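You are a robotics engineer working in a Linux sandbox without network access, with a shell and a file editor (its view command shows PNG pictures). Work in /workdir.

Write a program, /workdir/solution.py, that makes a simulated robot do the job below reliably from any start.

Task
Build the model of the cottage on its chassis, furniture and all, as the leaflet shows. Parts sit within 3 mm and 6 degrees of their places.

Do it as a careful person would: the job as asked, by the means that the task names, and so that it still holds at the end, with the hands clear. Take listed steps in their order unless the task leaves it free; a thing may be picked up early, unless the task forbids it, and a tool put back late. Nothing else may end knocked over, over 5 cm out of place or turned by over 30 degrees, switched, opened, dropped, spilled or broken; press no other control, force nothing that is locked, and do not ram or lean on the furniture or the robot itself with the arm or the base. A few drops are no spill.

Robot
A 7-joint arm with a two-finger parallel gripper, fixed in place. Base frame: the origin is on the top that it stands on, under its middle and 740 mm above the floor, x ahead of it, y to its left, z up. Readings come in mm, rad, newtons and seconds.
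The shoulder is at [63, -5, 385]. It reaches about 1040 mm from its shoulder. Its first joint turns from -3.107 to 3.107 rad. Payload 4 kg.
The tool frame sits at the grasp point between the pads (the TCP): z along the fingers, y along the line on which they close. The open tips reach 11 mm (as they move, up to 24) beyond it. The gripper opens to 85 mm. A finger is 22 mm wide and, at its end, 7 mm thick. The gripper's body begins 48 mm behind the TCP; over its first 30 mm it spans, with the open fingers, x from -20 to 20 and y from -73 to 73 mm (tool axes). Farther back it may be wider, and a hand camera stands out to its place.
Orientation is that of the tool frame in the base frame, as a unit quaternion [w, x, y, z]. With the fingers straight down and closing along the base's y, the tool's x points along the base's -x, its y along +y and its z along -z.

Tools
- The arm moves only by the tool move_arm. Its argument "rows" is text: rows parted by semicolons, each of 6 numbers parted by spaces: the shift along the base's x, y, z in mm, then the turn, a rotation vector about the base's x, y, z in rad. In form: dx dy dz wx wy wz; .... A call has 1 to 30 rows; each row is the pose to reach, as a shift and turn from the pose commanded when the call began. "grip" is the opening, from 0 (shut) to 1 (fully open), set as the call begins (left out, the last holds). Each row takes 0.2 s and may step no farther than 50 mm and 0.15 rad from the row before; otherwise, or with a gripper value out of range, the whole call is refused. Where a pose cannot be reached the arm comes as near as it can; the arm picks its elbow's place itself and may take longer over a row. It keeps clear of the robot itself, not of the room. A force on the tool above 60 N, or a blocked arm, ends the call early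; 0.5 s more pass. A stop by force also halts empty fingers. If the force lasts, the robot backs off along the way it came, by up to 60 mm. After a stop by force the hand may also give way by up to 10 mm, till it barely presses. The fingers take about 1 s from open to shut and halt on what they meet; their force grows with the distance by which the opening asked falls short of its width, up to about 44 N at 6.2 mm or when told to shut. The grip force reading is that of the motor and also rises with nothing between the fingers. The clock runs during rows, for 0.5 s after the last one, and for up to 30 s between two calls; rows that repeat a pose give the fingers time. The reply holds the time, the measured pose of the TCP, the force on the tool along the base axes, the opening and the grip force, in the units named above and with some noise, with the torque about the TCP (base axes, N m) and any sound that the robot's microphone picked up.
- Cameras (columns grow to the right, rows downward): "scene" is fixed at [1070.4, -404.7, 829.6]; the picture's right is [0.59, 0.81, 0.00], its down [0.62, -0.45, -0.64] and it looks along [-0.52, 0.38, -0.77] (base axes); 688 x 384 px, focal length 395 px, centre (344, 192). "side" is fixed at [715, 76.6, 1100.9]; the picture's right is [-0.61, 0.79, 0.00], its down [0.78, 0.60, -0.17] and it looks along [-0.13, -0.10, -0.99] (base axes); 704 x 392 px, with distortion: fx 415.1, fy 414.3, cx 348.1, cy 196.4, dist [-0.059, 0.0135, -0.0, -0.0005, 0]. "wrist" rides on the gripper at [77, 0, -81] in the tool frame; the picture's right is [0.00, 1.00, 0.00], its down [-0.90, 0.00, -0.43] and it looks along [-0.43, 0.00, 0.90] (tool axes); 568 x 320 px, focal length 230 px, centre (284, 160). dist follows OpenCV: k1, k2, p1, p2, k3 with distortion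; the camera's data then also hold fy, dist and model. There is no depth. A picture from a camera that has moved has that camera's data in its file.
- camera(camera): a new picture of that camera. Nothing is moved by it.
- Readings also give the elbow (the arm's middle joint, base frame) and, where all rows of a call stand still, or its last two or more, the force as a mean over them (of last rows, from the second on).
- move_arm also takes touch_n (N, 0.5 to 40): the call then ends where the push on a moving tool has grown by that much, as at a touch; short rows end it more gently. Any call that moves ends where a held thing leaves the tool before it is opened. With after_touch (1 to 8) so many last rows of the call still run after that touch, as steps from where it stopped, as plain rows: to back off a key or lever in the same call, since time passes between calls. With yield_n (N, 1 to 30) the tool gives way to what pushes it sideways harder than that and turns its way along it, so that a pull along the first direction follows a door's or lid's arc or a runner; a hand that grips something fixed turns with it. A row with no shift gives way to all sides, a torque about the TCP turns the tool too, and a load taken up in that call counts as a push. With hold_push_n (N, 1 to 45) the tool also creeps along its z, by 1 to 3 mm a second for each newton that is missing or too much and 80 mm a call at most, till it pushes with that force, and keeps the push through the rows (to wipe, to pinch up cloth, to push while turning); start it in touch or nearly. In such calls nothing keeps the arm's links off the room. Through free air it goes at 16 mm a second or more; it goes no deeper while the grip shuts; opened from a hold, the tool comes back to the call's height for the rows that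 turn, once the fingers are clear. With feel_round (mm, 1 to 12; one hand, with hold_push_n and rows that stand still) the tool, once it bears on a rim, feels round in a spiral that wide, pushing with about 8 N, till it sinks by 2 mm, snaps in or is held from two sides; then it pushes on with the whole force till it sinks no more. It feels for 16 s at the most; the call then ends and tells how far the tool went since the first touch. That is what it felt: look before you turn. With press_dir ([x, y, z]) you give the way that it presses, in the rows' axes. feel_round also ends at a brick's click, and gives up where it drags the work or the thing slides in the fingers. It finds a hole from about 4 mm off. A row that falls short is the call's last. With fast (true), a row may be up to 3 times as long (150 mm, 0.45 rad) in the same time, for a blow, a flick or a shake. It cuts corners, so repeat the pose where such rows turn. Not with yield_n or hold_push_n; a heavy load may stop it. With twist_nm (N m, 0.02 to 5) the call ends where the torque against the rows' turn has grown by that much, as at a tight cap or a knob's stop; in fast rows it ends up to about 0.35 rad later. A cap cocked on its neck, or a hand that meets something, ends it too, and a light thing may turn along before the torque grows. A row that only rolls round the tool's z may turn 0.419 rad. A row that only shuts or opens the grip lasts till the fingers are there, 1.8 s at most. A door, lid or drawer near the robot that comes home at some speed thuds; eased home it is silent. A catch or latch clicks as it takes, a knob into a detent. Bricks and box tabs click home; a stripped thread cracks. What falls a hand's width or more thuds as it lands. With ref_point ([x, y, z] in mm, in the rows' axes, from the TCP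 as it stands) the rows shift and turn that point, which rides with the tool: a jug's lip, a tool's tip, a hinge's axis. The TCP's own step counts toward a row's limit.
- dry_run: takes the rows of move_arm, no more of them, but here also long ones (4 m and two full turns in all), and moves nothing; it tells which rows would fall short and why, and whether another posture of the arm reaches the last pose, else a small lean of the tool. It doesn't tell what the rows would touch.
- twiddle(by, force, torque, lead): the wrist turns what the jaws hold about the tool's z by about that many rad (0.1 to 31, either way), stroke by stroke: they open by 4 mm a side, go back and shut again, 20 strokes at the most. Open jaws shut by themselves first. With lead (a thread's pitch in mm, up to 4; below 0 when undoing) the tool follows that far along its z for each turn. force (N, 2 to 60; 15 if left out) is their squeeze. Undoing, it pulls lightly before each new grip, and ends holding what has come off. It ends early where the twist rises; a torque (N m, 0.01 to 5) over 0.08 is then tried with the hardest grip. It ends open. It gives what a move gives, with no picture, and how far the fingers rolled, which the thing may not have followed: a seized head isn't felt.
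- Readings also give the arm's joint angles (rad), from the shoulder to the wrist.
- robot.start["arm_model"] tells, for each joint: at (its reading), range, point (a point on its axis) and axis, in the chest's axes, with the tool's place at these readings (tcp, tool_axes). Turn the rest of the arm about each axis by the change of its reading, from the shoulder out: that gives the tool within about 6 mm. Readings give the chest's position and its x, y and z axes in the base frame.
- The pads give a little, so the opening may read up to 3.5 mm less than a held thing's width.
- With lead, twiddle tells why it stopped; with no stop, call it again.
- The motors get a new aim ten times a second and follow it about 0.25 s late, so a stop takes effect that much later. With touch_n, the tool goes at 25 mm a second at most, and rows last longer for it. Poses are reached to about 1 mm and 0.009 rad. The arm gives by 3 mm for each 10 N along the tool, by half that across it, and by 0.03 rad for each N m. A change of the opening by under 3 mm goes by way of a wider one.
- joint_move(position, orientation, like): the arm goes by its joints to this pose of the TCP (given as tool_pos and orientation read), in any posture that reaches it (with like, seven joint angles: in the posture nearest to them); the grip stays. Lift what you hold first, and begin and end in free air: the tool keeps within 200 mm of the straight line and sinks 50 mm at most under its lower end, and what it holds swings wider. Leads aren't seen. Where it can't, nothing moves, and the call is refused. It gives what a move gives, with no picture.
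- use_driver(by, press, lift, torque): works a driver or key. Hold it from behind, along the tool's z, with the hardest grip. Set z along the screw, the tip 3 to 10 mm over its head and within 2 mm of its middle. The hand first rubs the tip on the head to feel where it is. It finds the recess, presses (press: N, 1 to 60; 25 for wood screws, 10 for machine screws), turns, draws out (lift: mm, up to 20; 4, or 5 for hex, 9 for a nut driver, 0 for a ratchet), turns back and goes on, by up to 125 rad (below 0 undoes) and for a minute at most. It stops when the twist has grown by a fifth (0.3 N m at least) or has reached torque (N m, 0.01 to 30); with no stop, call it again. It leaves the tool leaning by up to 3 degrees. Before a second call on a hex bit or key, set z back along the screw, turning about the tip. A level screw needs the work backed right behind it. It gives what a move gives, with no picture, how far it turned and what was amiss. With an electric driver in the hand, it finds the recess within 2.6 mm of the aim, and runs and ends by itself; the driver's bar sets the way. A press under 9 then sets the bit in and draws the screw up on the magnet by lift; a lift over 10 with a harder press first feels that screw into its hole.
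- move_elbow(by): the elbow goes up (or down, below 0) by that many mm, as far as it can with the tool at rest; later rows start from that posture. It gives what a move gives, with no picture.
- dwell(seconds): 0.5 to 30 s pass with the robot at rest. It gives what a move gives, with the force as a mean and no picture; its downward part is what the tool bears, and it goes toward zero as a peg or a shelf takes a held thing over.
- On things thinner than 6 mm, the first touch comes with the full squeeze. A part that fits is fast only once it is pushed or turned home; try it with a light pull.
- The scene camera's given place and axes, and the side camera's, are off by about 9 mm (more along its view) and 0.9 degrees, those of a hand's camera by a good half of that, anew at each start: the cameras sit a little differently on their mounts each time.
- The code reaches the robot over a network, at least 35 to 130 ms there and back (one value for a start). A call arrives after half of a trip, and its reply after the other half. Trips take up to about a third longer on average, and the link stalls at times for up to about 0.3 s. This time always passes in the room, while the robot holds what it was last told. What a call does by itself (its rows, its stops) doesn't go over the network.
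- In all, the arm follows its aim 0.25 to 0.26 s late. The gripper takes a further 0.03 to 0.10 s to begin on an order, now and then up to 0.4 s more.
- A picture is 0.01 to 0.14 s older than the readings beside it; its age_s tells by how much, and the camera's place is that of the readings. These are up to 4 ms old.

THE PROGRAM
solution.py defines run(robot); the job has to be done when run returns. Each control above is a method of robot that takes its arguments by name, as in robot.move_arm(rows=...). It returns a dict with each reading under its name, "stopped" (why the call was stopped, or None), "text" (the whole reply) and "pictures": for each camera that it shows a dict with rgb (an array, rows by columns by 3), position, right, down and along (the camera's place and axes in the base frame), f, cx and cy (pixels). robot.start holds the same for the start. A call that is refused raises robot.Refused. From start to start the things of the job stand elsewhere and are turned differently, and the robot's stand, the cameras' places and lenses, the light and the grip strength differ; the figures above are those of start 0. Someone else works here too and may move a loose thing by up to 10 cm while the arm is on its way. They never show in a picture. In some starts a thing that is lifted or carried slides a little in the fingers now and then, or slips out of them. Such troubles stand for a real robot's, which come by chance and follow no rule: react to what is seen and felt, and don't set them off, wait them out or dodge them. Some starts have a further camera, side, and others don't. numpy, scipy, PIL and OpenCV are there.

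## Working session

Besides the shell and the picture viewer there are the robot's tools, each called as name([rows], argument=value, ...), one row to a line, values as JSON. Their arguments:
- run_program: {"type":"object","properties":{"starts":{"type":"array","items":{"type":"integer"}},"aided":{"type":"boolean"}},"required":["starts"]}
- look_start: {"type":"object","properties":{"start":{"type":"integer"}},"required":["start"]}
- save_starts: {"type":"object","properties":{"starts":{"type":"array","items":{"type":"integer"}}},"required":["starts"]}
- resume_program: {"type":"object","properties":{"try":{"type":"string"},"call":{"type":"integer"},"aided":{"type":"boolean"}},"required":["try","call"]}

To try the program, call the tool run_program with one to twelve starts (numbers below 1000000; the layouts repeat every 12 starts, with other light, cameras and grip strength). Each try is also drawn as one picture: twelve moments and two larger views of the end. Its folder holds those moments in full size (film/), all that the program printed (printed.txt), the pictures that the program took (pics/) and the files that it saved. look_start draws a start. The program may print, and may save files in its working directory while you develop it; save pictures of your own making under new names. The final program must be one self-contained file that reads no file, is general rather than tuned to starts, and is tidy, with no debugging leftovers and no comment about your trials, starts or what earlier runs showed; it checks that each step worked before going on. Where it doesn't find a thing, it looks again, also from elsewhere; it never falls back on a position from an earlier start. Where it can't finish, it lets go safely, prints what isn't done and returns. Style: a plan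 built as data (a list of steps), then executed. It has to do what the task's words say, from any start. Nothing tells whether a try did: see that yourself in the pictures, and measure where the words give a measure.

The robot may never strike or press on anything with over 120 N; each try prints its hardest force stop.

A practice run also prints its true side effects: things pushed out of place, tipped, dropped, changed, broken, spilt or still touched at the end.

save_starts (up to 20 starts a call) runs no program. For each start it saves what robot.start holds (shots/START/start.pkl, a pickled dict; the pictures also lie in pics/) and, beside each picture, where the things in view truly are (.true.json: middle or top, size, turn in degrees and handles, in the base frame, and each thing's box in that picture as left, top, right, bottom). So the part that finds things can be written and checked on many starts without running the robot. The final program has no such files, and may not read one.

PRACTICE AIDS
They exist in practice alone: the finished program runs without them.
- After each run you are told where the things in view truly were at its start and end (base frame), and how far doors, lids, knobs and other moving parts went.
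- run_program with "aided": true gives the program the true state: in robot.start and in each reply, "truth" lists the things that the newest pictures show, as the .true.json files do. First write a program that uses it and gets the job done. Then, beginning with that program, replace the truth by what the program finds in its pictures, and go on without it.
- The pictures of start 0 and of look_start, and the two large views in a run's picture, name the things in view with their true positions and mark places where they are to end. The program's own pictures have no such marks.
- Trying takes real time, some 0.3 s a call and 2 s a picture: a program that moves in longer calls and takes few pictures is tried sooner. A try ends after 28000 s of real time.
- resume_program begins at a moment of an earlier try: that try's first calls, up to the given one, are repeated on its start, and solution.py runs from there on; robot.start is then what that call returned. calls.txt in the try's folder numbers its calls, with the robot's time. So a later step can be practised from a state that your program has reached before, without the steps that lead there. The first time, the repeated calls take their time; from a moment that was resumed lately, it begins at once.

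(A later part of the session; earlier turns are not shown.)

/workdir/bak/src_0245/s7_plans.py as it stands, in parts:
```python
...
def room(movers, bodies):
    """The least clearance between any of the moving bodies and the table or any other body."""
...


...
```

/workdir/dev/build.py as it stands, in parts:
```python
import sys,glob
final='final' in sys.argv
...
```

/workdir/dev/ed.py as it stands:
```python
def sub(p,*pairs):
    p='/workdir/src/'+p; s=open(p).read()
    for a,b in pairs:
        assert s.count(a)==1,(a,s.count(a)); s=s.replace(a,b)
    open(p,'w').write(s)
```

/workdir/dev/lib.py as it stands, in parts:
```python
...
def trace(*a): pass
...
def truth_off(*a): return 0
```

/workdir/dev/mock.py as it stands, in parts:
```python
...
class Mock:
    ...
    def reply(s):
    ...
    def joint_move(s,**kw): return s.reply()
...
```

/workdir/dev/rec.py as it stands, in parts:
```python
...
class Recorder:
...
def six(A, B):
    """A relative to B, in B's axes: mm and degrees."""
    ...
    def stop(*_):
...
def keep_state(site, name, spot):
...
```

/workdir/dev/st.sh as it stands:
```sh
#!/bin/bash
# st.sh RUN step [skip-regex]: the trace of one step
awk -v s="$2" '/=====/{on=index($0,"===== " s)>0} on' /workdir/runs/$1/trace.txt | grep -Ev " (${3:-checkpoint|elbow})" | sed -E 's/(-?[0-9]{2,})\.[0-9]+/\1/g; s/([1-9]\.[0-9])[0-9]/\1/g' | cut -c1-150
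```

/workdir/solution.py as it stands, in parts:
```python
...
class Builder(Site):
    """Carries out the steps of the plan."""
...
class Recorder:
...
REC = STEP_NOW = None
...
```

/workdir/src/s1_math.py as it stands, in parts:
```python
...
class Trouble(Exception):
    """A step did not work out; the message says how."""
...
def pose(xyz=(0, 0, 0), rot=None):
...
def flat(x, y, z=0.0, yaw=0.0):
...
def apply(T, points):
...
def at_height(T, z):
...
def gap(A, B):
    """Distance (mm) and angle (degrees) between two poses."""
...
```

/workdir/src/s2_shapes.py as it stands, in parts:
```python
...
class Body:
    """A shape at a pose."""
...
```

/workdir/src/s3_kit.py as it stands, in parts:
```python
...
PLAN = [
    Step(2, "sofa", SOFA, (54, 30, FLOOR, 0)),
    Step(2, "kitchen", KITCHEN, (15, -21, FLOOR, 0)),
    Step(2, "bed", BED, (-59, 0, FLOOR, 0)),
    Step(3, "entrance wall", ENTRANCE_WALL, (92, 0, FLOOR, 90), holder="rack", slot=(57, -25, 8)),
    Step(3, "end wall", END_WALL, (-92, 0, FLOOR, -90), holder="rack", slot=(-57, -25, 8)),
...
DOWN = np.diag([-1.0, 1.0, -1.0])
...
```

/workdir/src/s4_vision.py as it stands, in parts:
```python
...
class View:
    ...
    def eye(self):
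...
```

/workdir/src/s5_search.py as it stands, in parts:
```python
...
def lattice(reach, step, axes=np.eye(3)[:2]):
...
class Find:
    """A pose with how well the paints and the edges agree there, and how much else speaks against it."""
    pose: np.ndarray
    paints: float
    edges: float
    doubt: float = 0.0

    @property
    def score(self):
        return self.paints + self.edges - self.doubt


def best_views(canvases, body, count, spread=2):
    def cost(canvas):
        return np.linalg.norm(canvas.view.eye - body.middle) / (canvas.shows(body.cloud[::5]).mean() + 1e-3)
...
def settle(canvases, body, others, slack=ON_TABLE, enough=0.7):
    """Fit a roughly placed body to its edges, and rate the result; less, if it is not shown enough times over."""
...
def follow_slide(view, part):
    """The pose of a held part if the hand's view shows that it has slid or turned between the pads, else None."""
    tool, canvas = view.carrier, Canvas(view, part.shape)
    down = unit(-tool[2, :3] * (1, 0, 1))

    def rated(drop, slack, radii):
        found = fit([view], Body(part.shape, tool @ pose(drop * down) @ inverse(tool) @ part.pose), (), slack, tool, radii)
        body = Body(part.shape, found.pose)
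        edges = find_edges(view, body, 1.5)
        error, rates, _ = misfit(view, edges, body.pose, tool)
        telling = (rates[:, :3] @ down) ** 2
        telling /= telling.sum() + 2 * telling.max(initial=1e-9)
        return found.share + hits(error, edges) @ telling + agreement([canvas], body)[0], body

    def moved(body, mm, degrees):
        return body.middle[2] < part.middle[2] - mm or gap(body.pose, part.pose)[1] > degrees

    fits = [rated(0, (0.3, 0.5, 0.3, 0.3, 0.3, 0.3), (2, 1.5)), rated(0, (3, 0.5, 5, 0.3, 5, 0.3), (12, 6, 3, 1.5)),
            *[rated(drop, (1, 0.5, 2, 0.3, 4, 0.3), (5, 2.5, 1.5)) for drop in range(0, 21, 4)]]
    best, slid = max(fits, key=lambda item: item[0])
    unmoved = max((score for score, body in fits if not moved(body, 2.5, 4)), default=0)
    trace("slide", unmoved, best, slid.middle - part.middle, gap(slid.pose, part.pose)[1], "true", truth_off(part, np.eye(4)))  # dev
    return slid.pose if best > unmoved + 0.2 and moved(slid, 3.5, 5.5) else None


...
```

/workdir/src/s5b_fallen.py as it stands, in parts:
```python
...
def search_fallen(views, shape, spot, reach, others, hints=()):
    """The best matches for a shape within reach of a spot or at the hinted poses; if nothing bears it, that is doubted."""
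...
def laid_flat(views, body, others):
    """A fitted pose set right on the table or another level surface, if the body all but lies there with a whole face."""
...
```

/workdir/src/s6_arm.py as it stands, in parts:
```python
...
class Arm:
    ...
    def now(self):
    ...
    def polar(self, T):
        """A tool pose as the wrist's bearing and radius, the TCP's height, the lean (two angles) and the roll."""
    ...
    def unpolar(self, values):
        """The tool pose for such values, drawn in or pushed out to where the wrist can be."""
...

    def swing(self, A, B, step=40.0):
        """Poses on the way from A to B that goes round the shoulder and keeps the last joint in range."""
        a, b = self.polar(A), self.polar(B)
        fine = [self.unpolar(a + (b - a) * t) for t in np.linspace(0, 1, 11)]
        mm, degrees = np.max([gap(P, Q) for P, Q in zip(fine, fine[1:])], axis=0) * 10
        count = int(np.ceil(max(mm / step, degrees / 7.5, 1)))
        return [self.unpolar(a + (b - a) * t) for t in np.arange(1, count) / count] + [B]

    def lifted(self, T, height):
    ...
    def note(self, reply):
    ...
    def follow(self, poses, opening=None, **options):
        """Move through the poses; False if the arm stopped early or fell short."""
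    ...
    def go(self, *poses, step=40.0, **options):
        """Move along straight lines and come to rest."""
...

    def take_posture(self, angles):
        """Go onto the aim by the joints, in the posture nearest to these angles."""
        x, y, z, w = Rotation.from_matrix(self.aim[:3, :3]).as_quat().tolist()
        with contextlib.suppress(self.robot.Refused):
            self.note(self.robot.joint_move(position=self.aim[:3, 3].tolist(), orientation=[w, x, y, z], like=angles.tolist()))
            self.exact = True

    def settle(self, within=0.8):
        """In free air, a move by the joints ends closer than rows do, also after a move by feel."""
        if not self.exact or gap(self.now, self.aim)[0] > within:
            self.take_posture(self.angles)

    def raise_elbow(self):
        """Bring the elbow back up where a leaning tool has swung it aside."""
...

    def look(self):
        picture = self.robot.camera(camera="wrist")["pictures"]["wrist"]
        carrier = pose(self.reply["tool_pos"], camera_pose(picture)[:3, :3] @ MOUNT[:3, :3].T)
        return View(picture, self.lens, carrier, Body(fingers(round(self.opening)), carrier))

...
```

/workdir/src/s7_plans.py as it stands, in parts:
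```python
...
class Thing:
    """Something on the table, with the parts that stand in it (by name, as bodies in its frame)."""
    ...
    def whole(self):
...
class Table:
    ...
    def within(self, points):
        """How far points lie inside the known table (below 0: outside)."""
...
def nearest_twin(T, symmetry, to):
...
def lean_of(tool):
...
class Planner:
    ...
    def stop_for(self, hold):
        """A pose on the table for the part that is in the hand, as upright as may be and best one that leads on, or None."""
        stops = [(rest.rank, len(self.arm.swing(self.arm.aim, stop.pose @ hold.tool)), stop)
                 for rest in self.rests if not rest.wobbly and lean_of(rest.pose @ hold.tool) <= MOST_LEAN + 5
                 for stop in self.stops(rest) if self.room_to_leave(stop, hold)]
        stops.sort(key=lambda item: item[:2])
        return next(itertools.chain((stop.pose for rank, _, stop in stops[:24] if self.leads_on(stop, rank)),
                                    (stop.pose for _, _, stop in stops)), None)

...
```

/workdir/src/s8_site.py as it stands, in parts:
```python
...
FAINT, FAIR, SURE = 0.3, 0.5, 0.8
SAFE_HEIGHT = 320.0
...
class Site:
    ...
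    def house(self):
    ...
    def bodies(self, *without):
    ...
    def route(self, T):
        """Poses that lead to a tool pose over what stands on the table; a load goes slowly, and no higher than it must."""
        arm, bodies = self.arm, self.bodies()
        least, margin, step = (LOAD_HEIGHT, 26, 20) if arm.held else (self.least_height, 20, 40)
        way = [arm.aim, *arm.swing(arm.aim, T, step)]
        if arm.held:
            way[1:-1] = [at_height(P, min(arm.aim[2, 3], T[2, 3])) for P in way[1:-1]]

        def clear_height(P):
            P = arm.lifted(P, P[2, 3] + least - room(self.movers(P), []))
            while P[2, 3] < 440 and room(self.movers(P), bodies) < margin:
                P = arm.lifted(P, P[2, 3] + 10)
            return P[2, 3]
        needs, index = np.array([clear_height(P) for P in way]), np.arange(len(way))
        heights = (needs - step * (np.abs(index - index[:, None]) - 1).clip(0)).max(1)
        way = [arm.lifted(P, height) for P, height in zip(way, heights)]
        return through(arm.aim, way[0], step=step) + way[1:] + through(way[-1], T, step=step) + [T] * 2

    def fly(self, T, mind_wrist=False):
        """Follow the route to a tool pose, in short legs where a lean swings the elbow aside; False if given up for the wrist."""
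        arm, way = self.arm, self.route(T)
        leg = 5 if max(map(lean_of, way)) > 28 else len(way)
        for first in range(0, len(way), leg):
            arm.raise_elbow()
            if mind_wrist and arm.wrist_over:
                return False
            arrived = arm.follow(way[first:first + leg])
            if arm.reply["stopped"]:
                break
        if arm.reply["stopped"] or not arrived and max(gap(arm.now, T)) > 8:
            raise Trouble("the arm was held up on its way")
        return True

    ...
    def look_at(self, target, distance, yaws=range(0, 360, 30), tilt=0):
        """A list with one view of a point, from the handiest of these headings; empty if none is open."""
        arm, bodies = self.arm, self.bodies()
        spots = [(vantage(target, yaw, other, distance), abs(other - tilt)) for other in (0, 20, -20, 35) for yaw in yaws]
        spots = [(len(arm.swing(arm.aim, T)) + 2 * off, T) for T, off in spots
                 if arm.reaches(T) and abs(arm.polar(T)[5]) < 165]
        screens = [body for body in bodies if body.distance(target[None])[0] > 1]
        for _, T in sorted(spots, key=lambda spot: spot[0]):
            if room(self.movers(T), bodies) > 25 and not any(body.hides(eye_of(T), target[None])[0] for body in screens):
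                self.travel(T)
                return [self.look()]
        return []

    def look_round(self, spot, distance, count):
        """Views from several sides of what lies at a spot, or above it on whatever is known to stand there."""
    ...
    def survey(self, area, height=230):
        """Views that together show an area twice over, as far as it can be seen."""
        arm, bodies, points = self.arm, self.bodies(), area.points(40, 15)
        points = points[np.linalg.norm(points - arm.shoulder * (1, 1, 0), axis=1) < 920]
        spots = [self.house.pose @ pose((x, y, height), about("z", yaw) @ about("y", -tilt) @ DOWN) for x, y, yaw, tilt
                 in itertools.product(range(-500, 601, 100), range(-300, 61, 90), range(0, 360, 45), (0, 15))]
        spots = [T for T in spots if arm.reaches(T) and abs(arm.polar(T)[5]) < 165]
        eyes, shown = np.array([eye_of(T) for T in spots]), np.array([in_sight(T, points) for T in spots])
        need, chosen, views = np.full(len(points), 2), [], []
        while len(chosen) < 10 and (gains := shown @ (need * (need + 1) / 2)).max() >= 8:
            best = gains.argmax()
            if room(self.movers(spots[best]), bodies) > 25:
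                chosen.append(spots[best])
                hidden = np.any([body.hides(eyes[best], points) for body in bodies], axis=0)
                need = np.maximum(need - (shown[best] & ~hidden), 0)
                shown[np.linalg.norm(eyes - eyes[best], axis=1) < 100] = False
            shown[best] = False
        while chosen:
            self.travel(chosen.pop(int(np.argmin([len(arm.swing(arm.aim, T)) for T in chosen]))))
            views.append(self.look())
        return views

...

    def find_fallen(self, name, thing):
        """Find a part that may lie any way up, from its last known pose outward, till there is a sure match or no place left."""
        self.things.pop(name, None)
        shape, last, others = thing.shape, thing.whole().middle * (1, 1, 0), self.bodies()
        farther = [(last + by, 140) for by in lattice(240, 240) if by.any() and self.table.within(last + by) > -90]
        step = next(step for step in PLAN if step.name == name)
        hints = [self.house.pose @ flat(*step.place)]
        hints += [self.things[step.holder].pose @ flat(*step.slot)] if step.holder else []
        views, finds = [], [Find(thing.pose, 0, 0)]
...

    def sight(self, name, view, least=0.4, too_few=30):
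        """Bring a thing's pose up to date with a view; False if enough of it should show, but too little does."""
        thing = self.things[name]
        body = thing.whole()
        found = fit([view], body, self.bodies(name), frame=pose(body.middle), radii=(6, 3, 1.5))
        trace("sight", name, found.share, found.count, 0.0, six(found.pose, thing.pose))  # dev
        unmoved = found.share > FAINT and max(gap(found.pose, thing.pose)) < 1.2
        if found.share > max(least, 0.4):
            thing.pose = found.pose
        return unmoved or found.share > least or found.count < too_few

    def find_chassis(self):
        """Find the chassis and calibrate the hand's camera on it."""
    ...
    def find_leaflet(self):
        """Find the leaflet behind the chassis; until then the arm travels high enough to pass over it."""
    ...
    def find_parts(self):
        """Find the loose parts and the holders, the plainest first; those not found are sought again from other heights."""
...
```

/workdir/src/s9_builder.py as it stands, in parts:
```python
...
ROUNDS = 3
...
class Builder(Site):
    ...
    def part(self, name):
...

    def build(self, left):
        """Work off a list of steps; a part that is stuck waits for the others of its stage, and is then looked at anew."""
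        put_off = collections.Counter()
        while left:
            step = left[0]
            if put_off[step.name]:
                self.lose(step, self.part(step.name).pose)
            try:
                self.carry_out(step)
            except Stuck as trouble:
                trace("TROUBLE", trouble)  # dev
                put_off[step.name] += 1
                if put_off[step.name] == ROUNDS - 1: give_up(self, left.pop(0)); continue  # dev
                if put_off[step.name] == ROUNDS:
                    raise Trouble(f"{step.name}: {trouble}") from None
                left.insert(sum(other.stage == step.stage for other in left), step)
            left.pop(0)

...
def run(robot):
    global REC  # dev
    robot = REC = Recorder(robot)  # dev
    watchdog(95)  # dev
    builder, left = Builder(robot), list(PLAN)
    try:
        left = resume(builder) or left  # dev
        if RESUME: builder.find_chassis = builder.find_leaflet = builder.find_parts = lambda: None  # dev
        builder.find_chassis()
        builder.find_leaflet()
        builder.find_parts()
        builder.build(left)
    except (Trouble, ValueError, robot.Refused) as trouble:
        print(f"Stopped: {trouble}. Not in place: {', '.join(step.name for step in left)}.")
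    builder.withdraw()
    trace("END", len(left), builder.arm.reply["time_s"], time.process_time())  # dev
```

```bash
cd /workdir; cp -r src bak/src_1225; cat > /tmp/e.py <<'E'
exec(open('/workdir/dev/ed.py').read())
sub('s6_arm.py',
('''    @property
    def wrist_over(self):
        """Whether the wrist has come out of a lean upside down."""
        return abs(self.angles[4]) > 1.8 and self.angles[5] < -0.2
''','''    @property
    def twisted(self):
        """Whether the shoulder has swung round to face backward, or the wrist has come out of a lean upside down."""
        angles, bearing = self.angles, np.radians(self.polar(self.now)[0])
        backward = abs(angles[0] - bearing) > 1.7 and (angles[1] < -0.3 or abs(angles[0]) > 2.8)
        return backward or abs(angles[4]) > 1.8 and angles[5] < -0.2
'''),
('''    def swing(self, A, B, step=40.0):
        """Poses on the way from A to B that goes round the shoulder and keeps the last joint in range."""
        a, b = self.polar(A), self.polar(B)
''','''    def swing(self, T, step=40.0):
        """Poses on the way from the aim to a tool pose that goes round the shoulder and keeps the last joint in range."""
        a, b = self.polar(self.aim), self.polar(T)
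        if abs(a[5]) > 120 and self.angles[6] * np.sign(a[5]) < -2:
            a[5] -= 360 * np.sign(a[5])
'''),
('''for t in np.arange(1, count) / count] + [B]''','''for t in np.arange(1, count) / count] + [T]'''),
('''    def take_posture(self, angles):
        """Go onto the aim by the joints, in the posture nearest to these angles."""
        x, y, z, w = Rotation.from_matrix(self.aim[:3, :3]).as_quat().tolist()
        with contextlib.suppress(self.robot.Refused):
            self.note(self.robot.joint_move(position=self.aim[:3, 3].tolist(), orientation=[w, x, y, z], like=angles.tolist()))
            self.exact = True
''','''    def take_posture(self, T, angles):
        """Go to a tool pose by the joints, in the posture nearest to these angles; False if that can't be done."""
        x, y, z, w = Rotation.from_matrix(T[:3, :3]).as_quat().tolist()
        try:
            self.note(self.robot.joint_move(position=T[:3, 3].tolist(), orientation=[w, x, y, z], like=angles.tolist()))
        except self.robot.Refused:
            import sys; trace("refused", str(sys.exc_info()[1])[:200])  # dev
            return False
        self.aim, self.exact = T, True
        return True
'''),
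('self.take_posture(self.angles)','self.take_posture(self.aim, self.angles)'))
sub('s7_plans.py',('self.arm.swing(self.arm.aim, stop.pose @ hold.tool)','self.arm.swing(stop.pose @ hold.tool)'))
sub('s8_site.py',
('arm.swing(arm.aim, T, step)','arm.swing(T, step)'),
('len(arm.swing(arm.aim, T)) + 2 * off','len(arm.swing(T)) + 2 * off'),
('[len(arm.swing(arm.aim, T)) for T in chosen]','[len(arm.swing(T)) for T in chosen]'))
s=open('/workdir/src/s8_site.py').read()
a,b=s.index('    def fly('),s.index('    def look(self)')
s=s[:a]+'''    def fly(self, T, mind_posture=False):
        """Follow the route to a tool pose, in short legs where a lean swings the elbow aside; False if the joints hinder it."""
        arm, way = self.arm, self.route(T)
        leg = 5 if max(map(lean_of, way)) > 28 else len(way)
        for first in range(0, len(way), leg):
            arm.raise_elbow()
            if mind_posture and arm.twisted:
                return False
            arrived = arm.follow(way[first:first + leg])
            if arm.reply["stopped"]:
                raise Trouble("the arm was held up on its way")
            if not arrived and max(gap(arm.now, way[first:first + leg][-1])) > 30:
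                return False
        return arrived or max(gap(arm.now, T)) < 8

    def untwist(self):
        """Bring the joints back into their plain posture; high up and near the shoulder, that takes little room."""
        arm = self.arm
        trace("wrist", arm.angles)  # dev
        x, y, _ = (self.house.pose if "chassis" in self.things else arm.aim)[:3, 3] - arm.shoulder
        bearing = np.arctan2(y, x)
        for roll in np.array([1, -1]) * np.copysign(np.pi / 2, arm.angles[6] * np.cos(arm.angles[4])):
            high = arm.unpolar([np.degrees(bearing), 350, 420, 0, -0.65, np.degrees(roll)])
            if not self.fly(high):
                arm.go(arm.lifted(arm.aim, SAFE_HEIGHT + 40), step=20)
            if arm.now[2, 3] > SAFE_HEIGHT and arm.take_posture(high, np.array([bearing, 0.15, 0, 1.86, 0, 0.5, roll])):
                break
        trace("wrist", arm.angles)  # dev

    def travel(self, T):
        """Go to a tool pose with the arm in a good posture."""
        if not self.fly(T, mind_posture=True):
            self.untwist()
            if not self.fly(T):
                raise Trouble("the arm does not reach there")
        self.arm.settle(8)

'''+s[b:]
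a,b=s.index('    def find_fallen('),s.index('    def sight(self')
s=s[:a]+'''    def tiles_round(self, spot):
        """The middles of those pieces of the table that adjoin a square round a spot, the nearest first."""
        tiles = [spot + by + lattice(120, 20) for by in lattice(240, 240) if by.any()]
        tiles = [tile[self.table.within(tile) > 0] for tile in tiles]
        middles = [(tile.min(0) + tile.max(0)) / 2 for tile in tiles if len(tile) > 12]
        return sorted(middles, key=lambda middle: np.linalg.norm(middle - spot) - self.table.within(middle))

    def find_fallen(self, name, thing):
        """Find a part that may lie any way up, from its last known pose outward, till there is a sure match or no place left."""
        self.things.pop(name, None)
        shape, last, others = thing.shape, thing.whole().middle * (1, 1, 0), self.bodies()
        step = next(step for step in PLAN if step.name == name)
        hints = [self.house.pose @ flat(*step.place)]
        hints += [self.things[step.holder].pose @ flat(*step.slot)] if step.holder else []

        def merit(find):
            middle = apply(find.pose, shape.middle)
            unlikely = max(np.linalg.norm((middle - last)[:2]) - 100, 0) / 3000 + (self.table.within(middle) < -5)
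            return min(find.edges + find.paints / 2, 1.25 * find.edges) - find.doubt - unlikely

        views, finds = [], [Find(thing.pose, 0, 0)]
        for spot, reach in [(last, 40), (last, 140), *[(middle, 140) for middle in self.tiles_round(last)]]:
            if reach == 40 or spot is not last:
                first = len(views)
                views += self.look_round(spot, max(290, 240 + shape.radius), 6)
            for find in sorted(search_fallen(views[first:], shape, spot, reach, others, hints), key=merit)[-1:]:
                middle = apply(find.pose, shape.middle)
                trace("fallen", reach, find.paints, find.edges, middle, len(views) - first)  # dev
                known = [merit(other) + 0.05 for other in finds if np.linalg.norm(apply(other.pose, shape.middle) - middle) < 5]
                if merit(find) > max(known + [FAINT * step.kind.clarity]):
                    views += self.look_round(middle, 170 + shape.radius, 3)
                    finds += search_fallen(views[first:], shape, middle, 15, others, [*hints, find.pose])
            best = max(finds, key=merit)
            trace("best", best.paints, best.edges, apply(best.pose, shape.middle), len(views))  # dev
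            if merit(best) > (0.78 if reach == 40 else 0.72):
                break
        if merit(best) < FAIR * step.kind.clarity:
            raise Trouble(f"the {name} is nowhere to be seen")
        near = [find for find in finds if merit(find) > merit(best) - 0.08]
        likely = [find.pose for find in near if find.score > max(other.score for other in near) - 0.06]
        T = min(likely, key=lambda T: sum(gap(nearest_twin(T, thing.symmetry, thing.pose), at_height(thing.pose, T[2, 3]))))
        self.things[name] = Thing(shape, laid_flat(views, Body(shape, T), others), thing.symmetry)
        trace("FOUND", apply(T, shape.middle), lean_of(T @ pose(rot=DOWN)), six(self.things[name].pose, T), "true", truth_off(Body(shape, T), np.eye(4)))  # dev
        keep_state(self, name, last)  # dev

'''+s[b:]
open('/workdir/src/s8_site.py','w').write(s)
sub('s5_search.py',('''    best, slid = max(fits, key=lambda item: item[0])
''','''    best, slid = max(fits, key=lambda item: item[0] - (item[1].middle[2] > part.middle[2] + 3))
'''))
sub('s9_builder.py',('''    def build(self, left):''','''    def take_stock(self):
        """Find the chassis, the leaflet and the parts; a search that is cut short is begun again."""
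        for search_for in (self.find_chassis, self.find_leaflet, self.find_parts):
            for attempt in range(1, ROUNDS + 1):
                try:
                    search_for()
                    break
                except (Trouble, self.arm.robot.Refused) as trouble:
                    trace("TROUBLE", trouble)  # dev
                    if attempt == ROUNDS:
                        raise
                    print(f"{trouble}; looking again")

    def build(self, left):'''),
('''        builder.find_chassis()
        builder.find_leaflet()
        builder.find_parts()
''','''        builder.take_stock()
'''))
E
python /tmp/e.py; grep -n "swing(\|take_posture\|wrist_over\|right_wrist" src/*.py; sed -n 1,40p src/s1_math.py
```

```text
src/s6_arm.py:86:    def swing(self, T, step=40.0):
src/s6_arm.py:132:    def take_posture(self, T, angles):
src/s6_arm.py:146:            self.take_posture(self.aim, self.angles)
src/s7_plans.py:330:        stops = [(rest.rank, len(self.arm.swing(stop.pose @ hold.tool)), stop)
src/s8_site.py:65:        way = [arm.aim, *arm.swing(T, step)]
src/s8_site.py:104:            if arm.now[2, 3] > SAFE_HEIGHT and arm.take_posture(high, np.array([bearing, 0.15, 0, 1.86, 0, 0.5, roll])):
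src/s8_site.py:133:        spots = [(len(arm.swing(T)) + 2 * off, T) for T, off in spots
src/s8_site.py:169:            self.travel(chosen.pop(int(np.argmin([len(arm.swing(T)) for T in chosen]))))
import collections
import contextlib
import copy
import functools
import heapq
import itertools
from dataclasses import dataclass, field, replace

import cv2
import numpy as np
from scipy import fft, ndimage
from scipy.spatial import ConvexHull
from scipy.spatial.transform import Rotation


class Trouble(Exception):
    """A step did not work out; the message says how."""


class Stuck(Trouble):
    """There is no use in trying the step again as things stand."""


# ---------------------------------------------------------------- poses (4 x 4, mm)

def pose(xyz=(0, 0, 0), rot=None):
    T = np.eye(4)
    T[:3, 3] = xyz
    if rot is not None:
        T[:3, :3] = rot
    return T


def rotation(vector):
    return cv2.Rodrigues(np.asarray(vector, float))[0]


def rotvec(R):
    return Rotation.from_matrix(R[:3, :3]).as_rotvec()
```

```bash
cd /workdir; cat > /tmp/e.py <<'E'
exec(open('/workdir/dev/ed.py').read())
sub('s8_site.py',('''        arm = self.arm
        home = arm.lifted(arm.aim, SAFE_HEIGHT)
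''','''        arm, self.least_height = self.arm, SAFE_HEIGHT - 40
        home = arm.lifted(arm.aim, SAFE_HEIGHT)
'''))
E
python /tmp/e.py; python dev/build.py; cat >> solution.py <<'E'

def run(robot):
    global REC
    robot = REC = Recorder(robot)
    b = Builder(robot); arm = b.arm
    b.find_chassis()
    x, y, _ = b.house.pose[:3, 3] - arm.shoulder
    be = np.arctan2(y, x); s = 1 if be < 0 else -1
    for case in (0, 1):
        high = arm.unpolar([np.degrees(be), 350, 420, 0, -0.65, 40])
        b.travel(high)
        ok = arm.take_posture(high, np.array([be + s * 3.0, -0.15, s * 3.0, 1.86, 0, 0.5, 0.7]))
        trace('flip', ok, arm.angles, arm.twisted)
        b.fly(arm.unpolar([np.degrees(be), 520, 330, 0, 0, 40])); trace('out', arm.angles, arm.twisted)
        if case: trace('on', b.fly(arm.unpolar([np.degrees(be) + s * 35, 560, 300, 0, 0, -40])), arm.angles, arm.twisted)
        b.travel(arm.unpolar([np.degrees(be) + s * 30, 500, 330, 0, 0, -100])); trace('after', arm.angles, arm.twisted)
E
```

```text
2440 lines
```

run_program(starts=[180,184], aided=true)

```text
start 180: the program ran to its end; ended at 94 s after 40 calls; force stops 0; side effects: none; picture: runs/025_start180/film.png
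truly, at the start (base frame, mm): model chassis middle [465.0, -106.0, 23.0], turned 136.0 degrees; long wall middle [649.0, -383.0, 48.0], turned 144.0 degrees; notched wall middle [682.0, -339.0, 48.0], turned 144.0 degrees; end wall middle [760.0, -328.0, 48.0], turned 144.0 degrees; entrance wall middle [668.0, -261.0, 48.0], turned 144.0 degrees; partition wall middle [793.0, -283.0, 44.0], turned 144.0 degrees; porch railing middle [701.0, -216.0, 28.0], turned 144.0 degrees; outset window middle [430.0, 138.0, 19.0], turned -44.0 degrees; model bed middle [703.0, -65.0, 18.0], turned 121.0 degrees; model kitchen middle [647.0, 17.0, 18.0], turned 160.0 degrees; model sofa middle [519.0, 57.0, 17.0], turned -173.0 degrees; porch post middle [354.0, 161.0, 47.0], turned 125.0 degrees; porch post middle [318.0, 136.0, 47.0], turned 125.0 degrees; porch post middle [328.0, 197.0, 47.0], turned 125.0 degrees; porch post middle [293.0, 172.0, 47.0], turned 125.0 degrees; main roof middle [221.0, 60.0, 27.0], turned 143.0 degrees
truly, at the end (base frame, mm): model chassis middle [465.0, -106.0, 23.0], turned 136.0 degrees; long wall middle [649.0, -383.0, 48.0], turned 144.0 degrees; notched wall middle [682.0, -339.0, 48.0], turned 144.0 degrees; end wall middle [760.0, -328.0, 48.0], turned 144.0 degrees; entrance wall middle [668.0, -261.0, 48.0], turned 144.0 degrees; partition wall middle [793.0, -283.0, 44.0], turned 144.0 degrees; porch railing middle [701.0, -216.0, 28.0], turned 144.0 degrees; outset window middle [430.0, 138.0, 19.0], turned -44.0 degrees; model bed middle [703.0, -65.0, 18.0], turned 121.0 degrees; model kitchen middle [647.0, 17.0, 18.0], turned 160.0 degrees; model sofa middle [519.0, 57.0, 17.0], turned -173.0 degrees; porch post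 middle [354.0, 161.0, 47.0], turned 125.0 degrees; porch post middle [318.0, 136.0, 47.0], turned 125.0 degrees; porch post middle [328.0, 197.0, 47.0], turned 125.0 degrees; porch post middle [293.0, 172.0, 47.0], turned 125.0 degrees; main roof middle [221.0, 60.0, 27.0], turned 143.0 degrees

start 184: the program ran to its end; ended at 144 s after 80 calls; force stops 0; side effects: none; picture: runs/025_start184/film.png
truly, at the start (base frame, mm): model chassis middle [298.0, 364.0, 23.0], turned 96.0 degrees; long wall middle [312.0, 44.0, 48.0], turned 95.0 degrees; notched wall middle [367.0, 49.0, 48.0], turned 95.0 degrees; end wall middle [426.0, -3.0, 48.0], turned 95.0 degrees; entrance wall middle [417.0, 111.0, 48.0], turned 95.0 degrees; partition wall middle [481.0, 2.0, 44.0], turned 95.0 degrees; porch railing middle [472.0, 115.0, 28.0], turned 95.0 degrees; outset window middle [444.0, 416.0, 19.0], turned 60.0 degrees; model bed middle [448.0, 245.0, 18.0], turned 156.0 degrees; model kitchen middle [515.0, 412.0, 18.0], turned 98.0 degrees; model sofa middle [447.0, 344.0, 17.0], turned -146.0 degrees; porch post middle [459.0, 621.0, 47.0], turned 101.0 degrees; porch post middle [416.0, 613.0, 47.0], turned 101.0 degrees; porch post middle [451.0, 664.0, 47.0], turned 101.0 degrees; porch post middle [408.0, 656.0, 47.0], turned 101.0 degrees; main roof middle [292.0, 687.0, 27.0], turned 97.0 degrees
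truly, at the end (base frame, mm): model chassis middle [298.0, 364.0, 23.0], turned 96.0 degrees; long wall middle [312.0, 44.0, 48.0], turned 95.0 degrees; notched wall middle [367.0, 49.0, 48.0], turned 95.0 degrees; end wall middle [426.0, -3.0, 48.0], turned 95.0 degrees; entrance wall middle [417.0, 111.0, 48.0], turned 95.0 degrees; partition wall middle [481.0, 2.0, 44.0], turned 95.0 degrees; porch railing middle [472.0, 115.0, 28.0], turned 95.0 degrees; outset window middle [444.0, 416.0, 19.0], turned 60.0 degrees; model bed middle [448.0, 245.0, 18.0], turned 156.0 degrees; model kitchen middle [515.0, 412.0, 18.0], turned 98.0 degrees; model sofa middle [447.0, 344.0, 17.0], turned -146.0 degrees; porch post middle [459.0, 621.0, 47.0], turned 101.0 degrees; porch post middle [416.0, 613.0, 47.0], turned 101.0 degrees; porch post middle [451.0, 664.0, 47.0], turned 101.0 degrees; porch post middle [408.0, 656.0, 47.0], turned 101.0 degrees; main roof middle [292.0, 687.0, 27.0], turned 97.0 degrees
```

```bash
cd /workdir; for r in runs/025_*; do cut -c1-200 $r/trace.txt; done
```

```text
#2 hint 0.48 [462.63 -130.88 0.00] 135.41
#2 elbow -191.83
#6 confirm [0.92]
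#15 cal [0.92 0.91 0.94 0.90 0.94]
#15 calibrated 0.93 [469.69 -122.13 0.00] 135.79 [2.93 -4.07 4.51 -0.31 0.19 -0.38]
#21 flip True [-0.26 0.15 0.04 1.86 -0.01 0.47 0.71] False
#23 out [-0.26 0.55 0.05 1.35 -0.03 1.24 0.72] False
#24 after [0.50 0.53 0.45 1.44 -0.24 1.23 -1.54] False
#29 flip True [2.51 -0.15 2.82 1.87 0.04 0.48 0.72] False
#31 out [2.46 -0.62 2.53 1.36 0.36 1.27 0.46] True
#32 on True [3.04 -0.78 2.38 1.25 0.52 1.31 -1.02] True
#32 wrist [3.04 -0.78 2.38 1.25 0.52 1.31 -1.02]
#37 wrist [-0.25 0.15 0.04 1.86 -0.02 0.48 -1.55]
#40 after [0.15 0.52 -0.12 1.43 0.07 1.20 -1.79] False
#2 hint 0.37 [277.69 372.81 0.00] 95.78
#5 confirm [0.80]
#14 cal [0.80 0.93 0.95 0.95 0.95]
#14 calibrated 0.91 [291.84 348.12 0.00] 95.74 [-2.22 1.49 6.14 -0.16 0.49 0.09]
#18 flip True [-1.99 -0.16 -2.86 1.85 -0.22 0.49 0.95] False
#20 out [-1.91 -0.60 -2.62 1.34 -0.30 1.28 0.98] True
#20 wrist [-1.91 -0.60 -2.62 1.34 -0.30 1.28 0.98]
#22 elbow 248.26
#25 refused it found no way there; nothing moved
#25 elbow 237.42
#27 elbow 254.56
#29 elbow 251.47
#31 elbow 254.68
#33 elbow 252.66
#35 elbow 254.29
#38 refused it found no way there; nothing moved
#38 wrist [-1.19 -0.75 -1.37 1.83 -1.29 1.15 -0.51]
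#38 elbow 247.05
#40 elbow 225.49
#44 after [-2.33 -0.59 -2.46 1.41 -0.38 1.28 -1.40] True
#44 wrist [-2.33 -0.59 -2.46 1.41 -0.38 1.28 -1.40]
#46 elbow 244.12
#49 refused it found no way there; nothing moved
#49 elbow 243.57
#51 elbow 240.98
#53 elbow 238.98
#55 elbow 245.66
#57 elbow 242.30
#59 elbow 240.37
#62 refused it found no way there; nothing moved
#62 wrist [-1.19 -0.72 -1.40 1.83 -1.26 1.11 2.61]
#62 elbow 238.93
#64 elbow 252.79
#68 flip True [-2.00 -0.16 -2.88 1.85 -0.20 0.50 0.93] False
#70 out [-1.91 -0.60 -2.62 1.33 -0.29 1.28 0.98] True
#71 on True [-2.37 -0.83 -2.19 1.21 -0.66 1.41 -0.21] True
#71 elbow 138.67
#72 wrist [-2.75 -0.68 -3.03 1.23 -0.07 1.24 -0.61]
#74 elbow 218.27
#77 wrist [0.99 0.15 0.01 1.85 -0.00 0.48 -1.57]
#80 after [0.61 0.51 0.24 1.43 -0.13 1.22 -1.63] False
```

```bash
cd /workdir; cat > /tmp/e.py <<'E'
exec(open('/workdir/dev/ed.py').read())
sub('s8_site.py',('''                arm.go(arm.lifted(arm.aim, SAFE_HEIGHT + 40), step=20)
''','''                arm.go(arm.lifted(arm.aim, SAFE_HEIGHT + 40), step=20)
            arm.raise_elbow()
'''))
E
python /tmp/e.py; tail -16 solution.py > /tmp/tail.py; python dev/build.py; cat /tmp/tail.py >> solution.py
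```

```text
2441 lines
```

run_program(starts=[184], aided=true)

```text
start 184: the program ran to its end; ended at 169 s after 94 calls; force stops 0; side effects: none; picture: runs/026_start184/film.png
truly, at the start (base frame, mm): model chassis middle [298.0, 364.0, 23.0], turned 96.0 degrees; long wall middle [312.0, 44.0, 48.0], turned 95.0 degrees; notched wall middle [367.0, 49.0, 48.0], turned 95.0 degrees; end wall middle [426.0, -3.0, 48.0], turned 95.0 degrees; entrance wall middle [417.0, 111.0, 48.0], turned 95.0 degrees; partition wall middle [481.0, 2.0, 44.0], turned 95.0 degrees; porch railing middle [472.0, 115.0, 28.0], turned 95.0 degrees; outset window middle [444.0, 416.0, 19.0], turned 60.0 degrees; model bed middle [448.0, 245.0, 18.0], turned 156.0 degrees; model kitchen middle [515.0, 412.0, 18.0], turned 98.0 degrees; model sofa middle [447.0, 344.0, 17.0], turned -146.0 degrees; porch post middle [459.0, 621.0, 47.0], turned 101.0 degrees; porch post middle [416.0, 613.0, 47.0], turned 101.0 degrees; porch post middle [451.0, 664.0, 47.0], turned 101.0 degrees; porch post middle [408.0, 656.0, 47.0], turned 101.0 degrees; main roof middle [292.0, 687.0, 27.0], turned 97.0 degrees
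truly, at the end (base frame, mm): model chassis middle [298.0, 364.0, 23.0], turned 96.0 degrees; long wall middle [312.0, 44.0, 48.0], turned 95.0 degrees; notched wall middle [367.0, 49.0, 48.0], turned 95.0 degrees; end wall middle [426.0, -3.0, 48.0], turned 95.0 degrees; entrance wall middle [417.0, 111.0, 48.0], turned 95.0 degrees; partition wall middle [481.0, 2.0, 44.0], turned 95.0 degrees; porch railing middle [472.0, 115.0, 28.0], turned 95.0 degrees; outset window middle [444.0, 416.0, 19.0], turned 60.0 degrees; model bed middle [448.0, 245.0, 18.0], turned 156.0 degrees; model kitchen middle [515.0, 412.0, 18.0], turned 98.0 degrees; model sofa middle [447.0, 344.0, 17.0], turned -146.0 degrees; porch post middle [459.0, 621.0, 47.0], turned 101.0 degrees; porch post middle [416.0, 613.0, 47.0], turned 101.0 degrees; porch post middle [451.0, 664.0, 47.0], turned 101.0 degrees; porch post middle [408.0, 656.0, 47.0], turned 101.0 degrees; main roof middle [292.0, 687.0, 27.0], turned 97.0 degrees
```

```bash
cd /workdir; for r in runs/026_*; do cut -c1-200 $r/trace.txt; done; dev/st.sh 024_start185 "entrance wall" "checkpoint|elbow|best" | head -50
```

```text
#2 hint 0.37 [277.69 372.81 0.00] 95.78
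#5 confirm [0.81]
#14 cal [0.81 0.94 0.95 0.94 0.95]
#14 calibrated 0.91 [291.87 348.12 0.00] 95.75 [-2.18 1.48 6.09 -0.16 0.48 0.08]
#18 flip True [-1.96 -0.17 -2.84 1.85 -0.21 0.50 0.94] False
#20 out [-1.91 -0.60 -2.62 1.34 -0.30 1.28 0.98] True
#20 wrist [-1.91 -0.60 -2.62 1.34 -0.30 1.28 0.98]
#22 elbow 248.55
#24 elbow 239.35
#26 refused it found no way there; nothing moved
#26 elbow 239.43
#28 elbow 247.16
#30 elbow 249.98
#32 elbow 254.63
#34 elbow 253.24
#36 elbow 254.68
#38 elbow 247.34
#40 refused it found no way there; nothing moved
#40 wrist [-1.19 -0.73 -1.40 1.82 -1.27 1.12 -0.53]
#40 elbow 240.76
#42 elbow 223.38
#46 after [-2.32 -0.59 -2.45 1.41 -0.38 1.27 -1.39] True
#46 wrist [-2.32 -0.59 -2.45 1.41 -0.38 1.27 -1.39]
#48 elbow 242.34
#50 elbow 238.85
#52 wrist [0.94 0.16 -0.04 1.85 0.03 0.48 -1.59]
#57 flip True [-2.00 -0.16 -2.88 1.85 -0.21 0.48 0.94] False
#59 out [-1.91 -0.60 -2.62 1.33 -0.30 1.29 0.97] True
#60 on True [-2.37 -0.83 -2.20 1.21 -0.65 1.40 -0.22] True
#60 elbow 132.83
#61 wrist [-2.75 -0.68 -3.02 1.23 -0.08 1.24 -0.59]
#63 elbow 221.75
#65 elbow 245.32
#67 refused it found no way there; nothing moved
#67 elbow 245.08
#69 elbow 243.06
#71 elbow 243.46
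#73 elbow 236.78
#75 elbow 247.10
#77 elbow 243.12
#79 elbow 241.82
#81 refused it found no way there; nothing moved
#81 wrist [-1.18 -0.72 -1.40 1.83 -1.26 1.11 2.62]
#81 elbow 241.82
#83 elbow 246.58
#85 elbow 224.00
#88 elbow 108.16
#91 elbow 120.00
#94 after [-2.52 -0.53 -2.80 1.42 -0.19 1.23 -1.54] True
#151 ===== entrance wall 335 70
#151 plan 0.00 0.00 6 0.00 [0.00 0.00 15] place 1.0
#154 sight rack 0.66 449 0.00 [-0.12 -0.02 0.00 0.00 0.00 0.02]
#158 grip [0.65 0.18 -0.20 -0.06 -0.10 -0.11] 5.9 6
#162 slide 0.59 0.94 [2.8 -0.31 -12] 2.5 true [0.40 -0.10 -15 -0.20 1.0]
#162 SLID
#162 sight chassis 0.78 529 0.00 [0.19 -0.20 0.00 0.00 0.00 0.01]
#165 slide 1.1 1.2 [-2.3 0.27 -2.9] 2.6 true [-2.5 -0.40 -2.0 -0.20 2.0]
#165 sight chassis 0.79 450 0.00 [-0.17 0.10 0.00 0.00 0.00 0.00]
#167 down [-0.52 -0.25 11 -0.12 -0.06 -0.05] True
#168 push [-2.7 0.91 7.2 -0.49 0.28 1.0] chest axes: [[1.0, 0.0, 0.0001], [0.0, 1.0, 0.0001], [-0.0001, -0.0001, 1.0]]
#169 TROUBLE it does not go into its place
#172 slide 0.47 1.1 [-4.1 0.16 0.68] 5.2 true [-6.5 0.40 -0.00 -0.40 9.0]
#173 put [-0.12 -0.85 3.6 -0.24 -0.06 0.07] True
#176 plan 0.00 0.00 6 0.00 [0.00 0.00 15] place 1.0
#179 sight entrance wall 0.61 32 0.00 [-1.0 -0.75 0.00 0.00 0.00 0.49]
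#184 grip [0.53 -0.24 -0.20 0.23 0.00 -0.03] 5.7 6
#187 slide 0.74 0.74 [-7.7 -0.46 2.4] 2.0 true [-13 0.20 0.40 -0.30 0.00]
#187 sight chassis 0.77 530 0.00 [0.06 0.17 0.00 0.00 0.00 -0.02]
#190 slide 0.57 0.57 [-8.8 -0.40 3.6] 1.7 true [-13 0.30 0.20 -0.30 0.00]
#190 sight chassis 0.78 428 0.00 [-0.04 -0.05 0.00 0.00 0.00 0.03]
#193 down [-0.21 0.04 10 0.23 -0.00 0.17] True
#194 push [-1.6 0.34 4.8 -0.34 -0.23 0.86] chest axes: [[1.0, 0.0, 0.0001], [0.0, 1.0, 0.0001], [-0.0001, -0.0001, 1.0]]
#198 sight chassis 0.75 575 0.00 [0.01 0.00 0.00 0.00 0.00 -0.03]
#200 sits [0.39 0.52 0.27 0.38 0.40] 214 [5.2 -1.3 5.8 -1.1 -8.8 0.45] False 2 true [9.8 0.20 8.0 0.70 11]
#202 sits [0.27 0.44 0.37 0.33 0.56] 322 [8.2 -1.3 6.5 -1.1 -10 0.59] False 3 true [9.8 0.20 8.0 0.70 11]
#202 TROUBLE it does not sit in its place
#202 plan 10 0.00 6 0.00 [0.00 0.00 15] place 1.0
#205 sight entrance wall 0.44 32 0.00 [-3.8 -0.26 0.72 0.12 -0.01 0.61]
#210 grip [-0.03 1.0 0.13 -0.34 -0.09 0.12] 5.9 6
#213 slide 0.53 0.53 [-8.0 -0.37 3.0] 1.1 true [-12 0.10 0.20 -0.40 0.00]
#213 sight chassis 0.78 530 0.00 [-0.10 -0.12 0.00 0.00 0.00 -0.02]
#216 slide 0.62 0.62 [-5.7 -0.81 4.1] 0.44 true [-12 -0.30 -0.30 -0.40 0.00]
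#216 sight chassis 0.77 431 0.00 [0.11 0.13 0.00 0.00 0.00 0.00]
#218 down [-1.2 0.27 10 -0.00 0.09 0.21] True
#219 push [-1.0 0.02 4.3 -0.11 0.55 0.21] chest axes: [[1.0, 0.0, 0.0001], [0.0, 1.0, 0.0001], [-0.0001, -0.0001, 1.0]]
#223 sight chassis 0.77 571 0.00 [-0.09 -0.15 0.00 0.00 0.00 -0.01]
#225 sits [0.30 0.43 0.30 0.32 0.49] 108 [6.0 -0.63 5.4 -0.61 -9.7 1.0] False 2 true [14 0.10 8.0 -0.20 12]
#227 sits [0.33 0.40 0.28 0.36 0.42] 252 [6.1 -1.3 6.1 -0.87 -9.6 1.1] False 3 true [14 0.10 8.0 -0.20 12]
#227 TROUBLE it does not sit in its place
#227 FALLEN [377 472 222]
#242 fallen 40 0.23 0.78 [296 433 82] 6
#248 FOUND [296 433 82] 11 [0.00 -0.00 0.00 0.00 -0.00 -0.00] true [-0.80 -0.40 0.40 -0.60 12]
#248 plan 11 0.00 6 0.00 [0.00 0.00 15] place 1.0
#253 sight entrance wall 0.56 37 0.00 [-2.0 0.25 0.42 0.03 -0.00 0.17]
#257 grip [0.01 -0.09 0.57 0.26 0.12 0.16] 5.8 6
#260 slide 0.78 0.78 [-6.0 0.44 5.6] 1.7 true [-2.7 -0.30 0.60 0.00 1.0]
#260 sight chassis 0.80 562 0.00 [-0.06 0.38 0.00 0.00 0.00 -0.02]
#263 slide 1.3 1.3 [-4.2 -0.03 1.5] 1.6 true [-2.4 -0.30 -0.20 0.00 1.0]
#263 sight chassis 0.74 488 0.00 [-0.14 -0.09 0.00 0.00 0.00 0.05]
```

```bash
cd /workdir; grep -H " slide " runs/024_*/trace.txt | awk '$4-$3>0.17' | sed -E 's/runs.024_start//; s/.trace.txt//; s/([0-9]\.[0-9])[0-9]/\1/g' | cut -c1-120; echo; for r in runs/024_*; do grep -A9 SLID $r/trace.txt | grep -E "down|push" | cut -c1-60 | sed "s/^/${r: -3} /"; done; grep -c " slide " runs/024_*/trace.txt | awk -F: '{s+=$2} END{print s}'
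```

```text
181:#80 slide -0.0 0.7 [0.9 1.0 -3.5] 1.7 true [0.7 1.6 -5.0 0.1 3.0]
182:#234 slide 0.8 1.1 [0.0 -0.1 -4.8] 1.3 true [-0.1 0.7 0.7 -0.3 0.0]
184:#129 slide 0.5 0.9 [1.3 0.5 -6.6] 1.0 true [-0.0 0.3 -8.2 0.2 0.0]
184:#132 slide 0.8 1.0 [0.8 0.4 -3.9] 0.9 true [-0.9 -0.6 -5.9 0.1 1.0]
184:#140 slide 0.7 1.3 [-3.2 0.1 2.0] 6.9 true [-5.8 -0.3 0.7 0.2 10.0]
184:#205 slide 1.0 1.4 [0.1 -0.1 -3.6] 0.2 true [0.6 -0.2 -3.1 -0.5 0.0]
184:#319 slide 1.0 1.3 [0.4 -3.8 6.7] 8.2 true [-0.2 0.3 0.6 -0.1 0.0]
185:#162 slide 0.5 0.9 [2.8 -0.3 -12.8] 2.5 true [0.4 -0.1 -15.8 -0.2 1.0]
185:#172 slide 0.4 1.1 [-4.1 0.1 0.6] 5.2 true [-6.5 0.4 -0.0 -0.4 9.0]
185:#717 slide 0.4 1.1 [-0.6 0.7 -5.7] 1.1 true [-0.4 0.6 -5.5 -0.2 1.0]
186:#98 slide 0.9 1.7 [-0.2 -0.1 -4.7] 0.9 true [-0.4 -0.5 -4.1 -0.1 1.0]
186:#405 slide 1.3 1.7 [0.7 1.0 -3.6] 0.8 true [0.4 0.2 -0.6 0.3 0.0]
186:#623 slide 1.4 1.9 [-1.1 -1.8 -2.6] 1.3 true -
187:#591 slide 1.3 1.7 [-2.3 -0.1 -2.5] 1.1 true -
188:#241 slide 1.0 1.3 [-1.4 -0.2 -11.8] 1.6 true [0.3 -0.1 -10.1 -0.5 0.0]
188:#342 slide 1.4 1.6 [2.4 0.1 -8.5] 0.5 true [-0.3 -0.4 -0.0 -0.3 91.0]
188:#807 slide 0.9 1.1 [-0.3 -2.9 0.1] 4.4 true [-0.4 0.3 -0.5 0.1 0.0]
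188:#983 slide 1.3 1.7 [0.1 2.1 -3.1] 0.3 true -
188:#986 slide 1.3 1.6 [0.1 2.4 -3.3] 0.1 true -
189:#951 slide 1.3 1.7 [-0.0 1.9 -2.9] 1.2 true -
189:#954 slide 1.2 1.5 [0.1 1.5 -2.5] 1.2 true -
191:#660 slide 1.0 1.5 [0.0 1.9 -2.5] 0.6 true [0.2 -0.1 -0.4 -0.4 0.0]

181 #85 down [-0.57 0.13 1.55 -0.02 0.16 -0.03] True
181 #86 push [-0.76 -0.39 0.67 0.06 0.62 0.08] 
182 #240 down [0.39 -0.53 -2.19 -0.20 -0.13 -0.06] False
182 #241 push [-0.73 -0.61 -4.29 -0.29 0.08 -0.06] 
184 #135 down [0.46 0.27 11.23 -0.21 0.01 0.01] True
184 #136 push [-0.47 -0.55 6.83 0.26 -0.02 -0.90] chest axes: [[
184 #211 down [0.09 0.18 -0.41 -0.01 -0.17 0.16] True
184 #212 push [-0.06 0.02 -0.51 0.11 -0.06 0.04] 
184 #325 down [-1.08 0.33 13.59 -0.09 0.16 0.17] True
184 #326 push [0.66 0.55 10.17 0.08 0.47 0.82] chest axes: [[1.0
185 #167 down [-0.52 -0.25 11.72 -0.12 -0.06 -0.05] True
185 #168 push [-2.71 0.91 7.22 -0.49 0.28 1.09] chest axes: [[1.
185 #720 down [0.43 0.33 0.37 -0.16 -0.21 0.11] True
185 #721 push [0.63 0.12 0.27 -0.16 -0.21 0.11] 
186 #103 down [0.22 -0.48 -0.42 0.05 -0.18 -0.27] False
186 #104 push [0.13 -0.53 -0.52 0.05 -0.18 -0.16] 
188 #244 down [-0.11 -0.60 7.67 -0.11 -0.18 0.02] True
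188 #245 push [-1.46 0.91 4.96 -0.21 0.51 -0.43] chest axes: [[1
417
```

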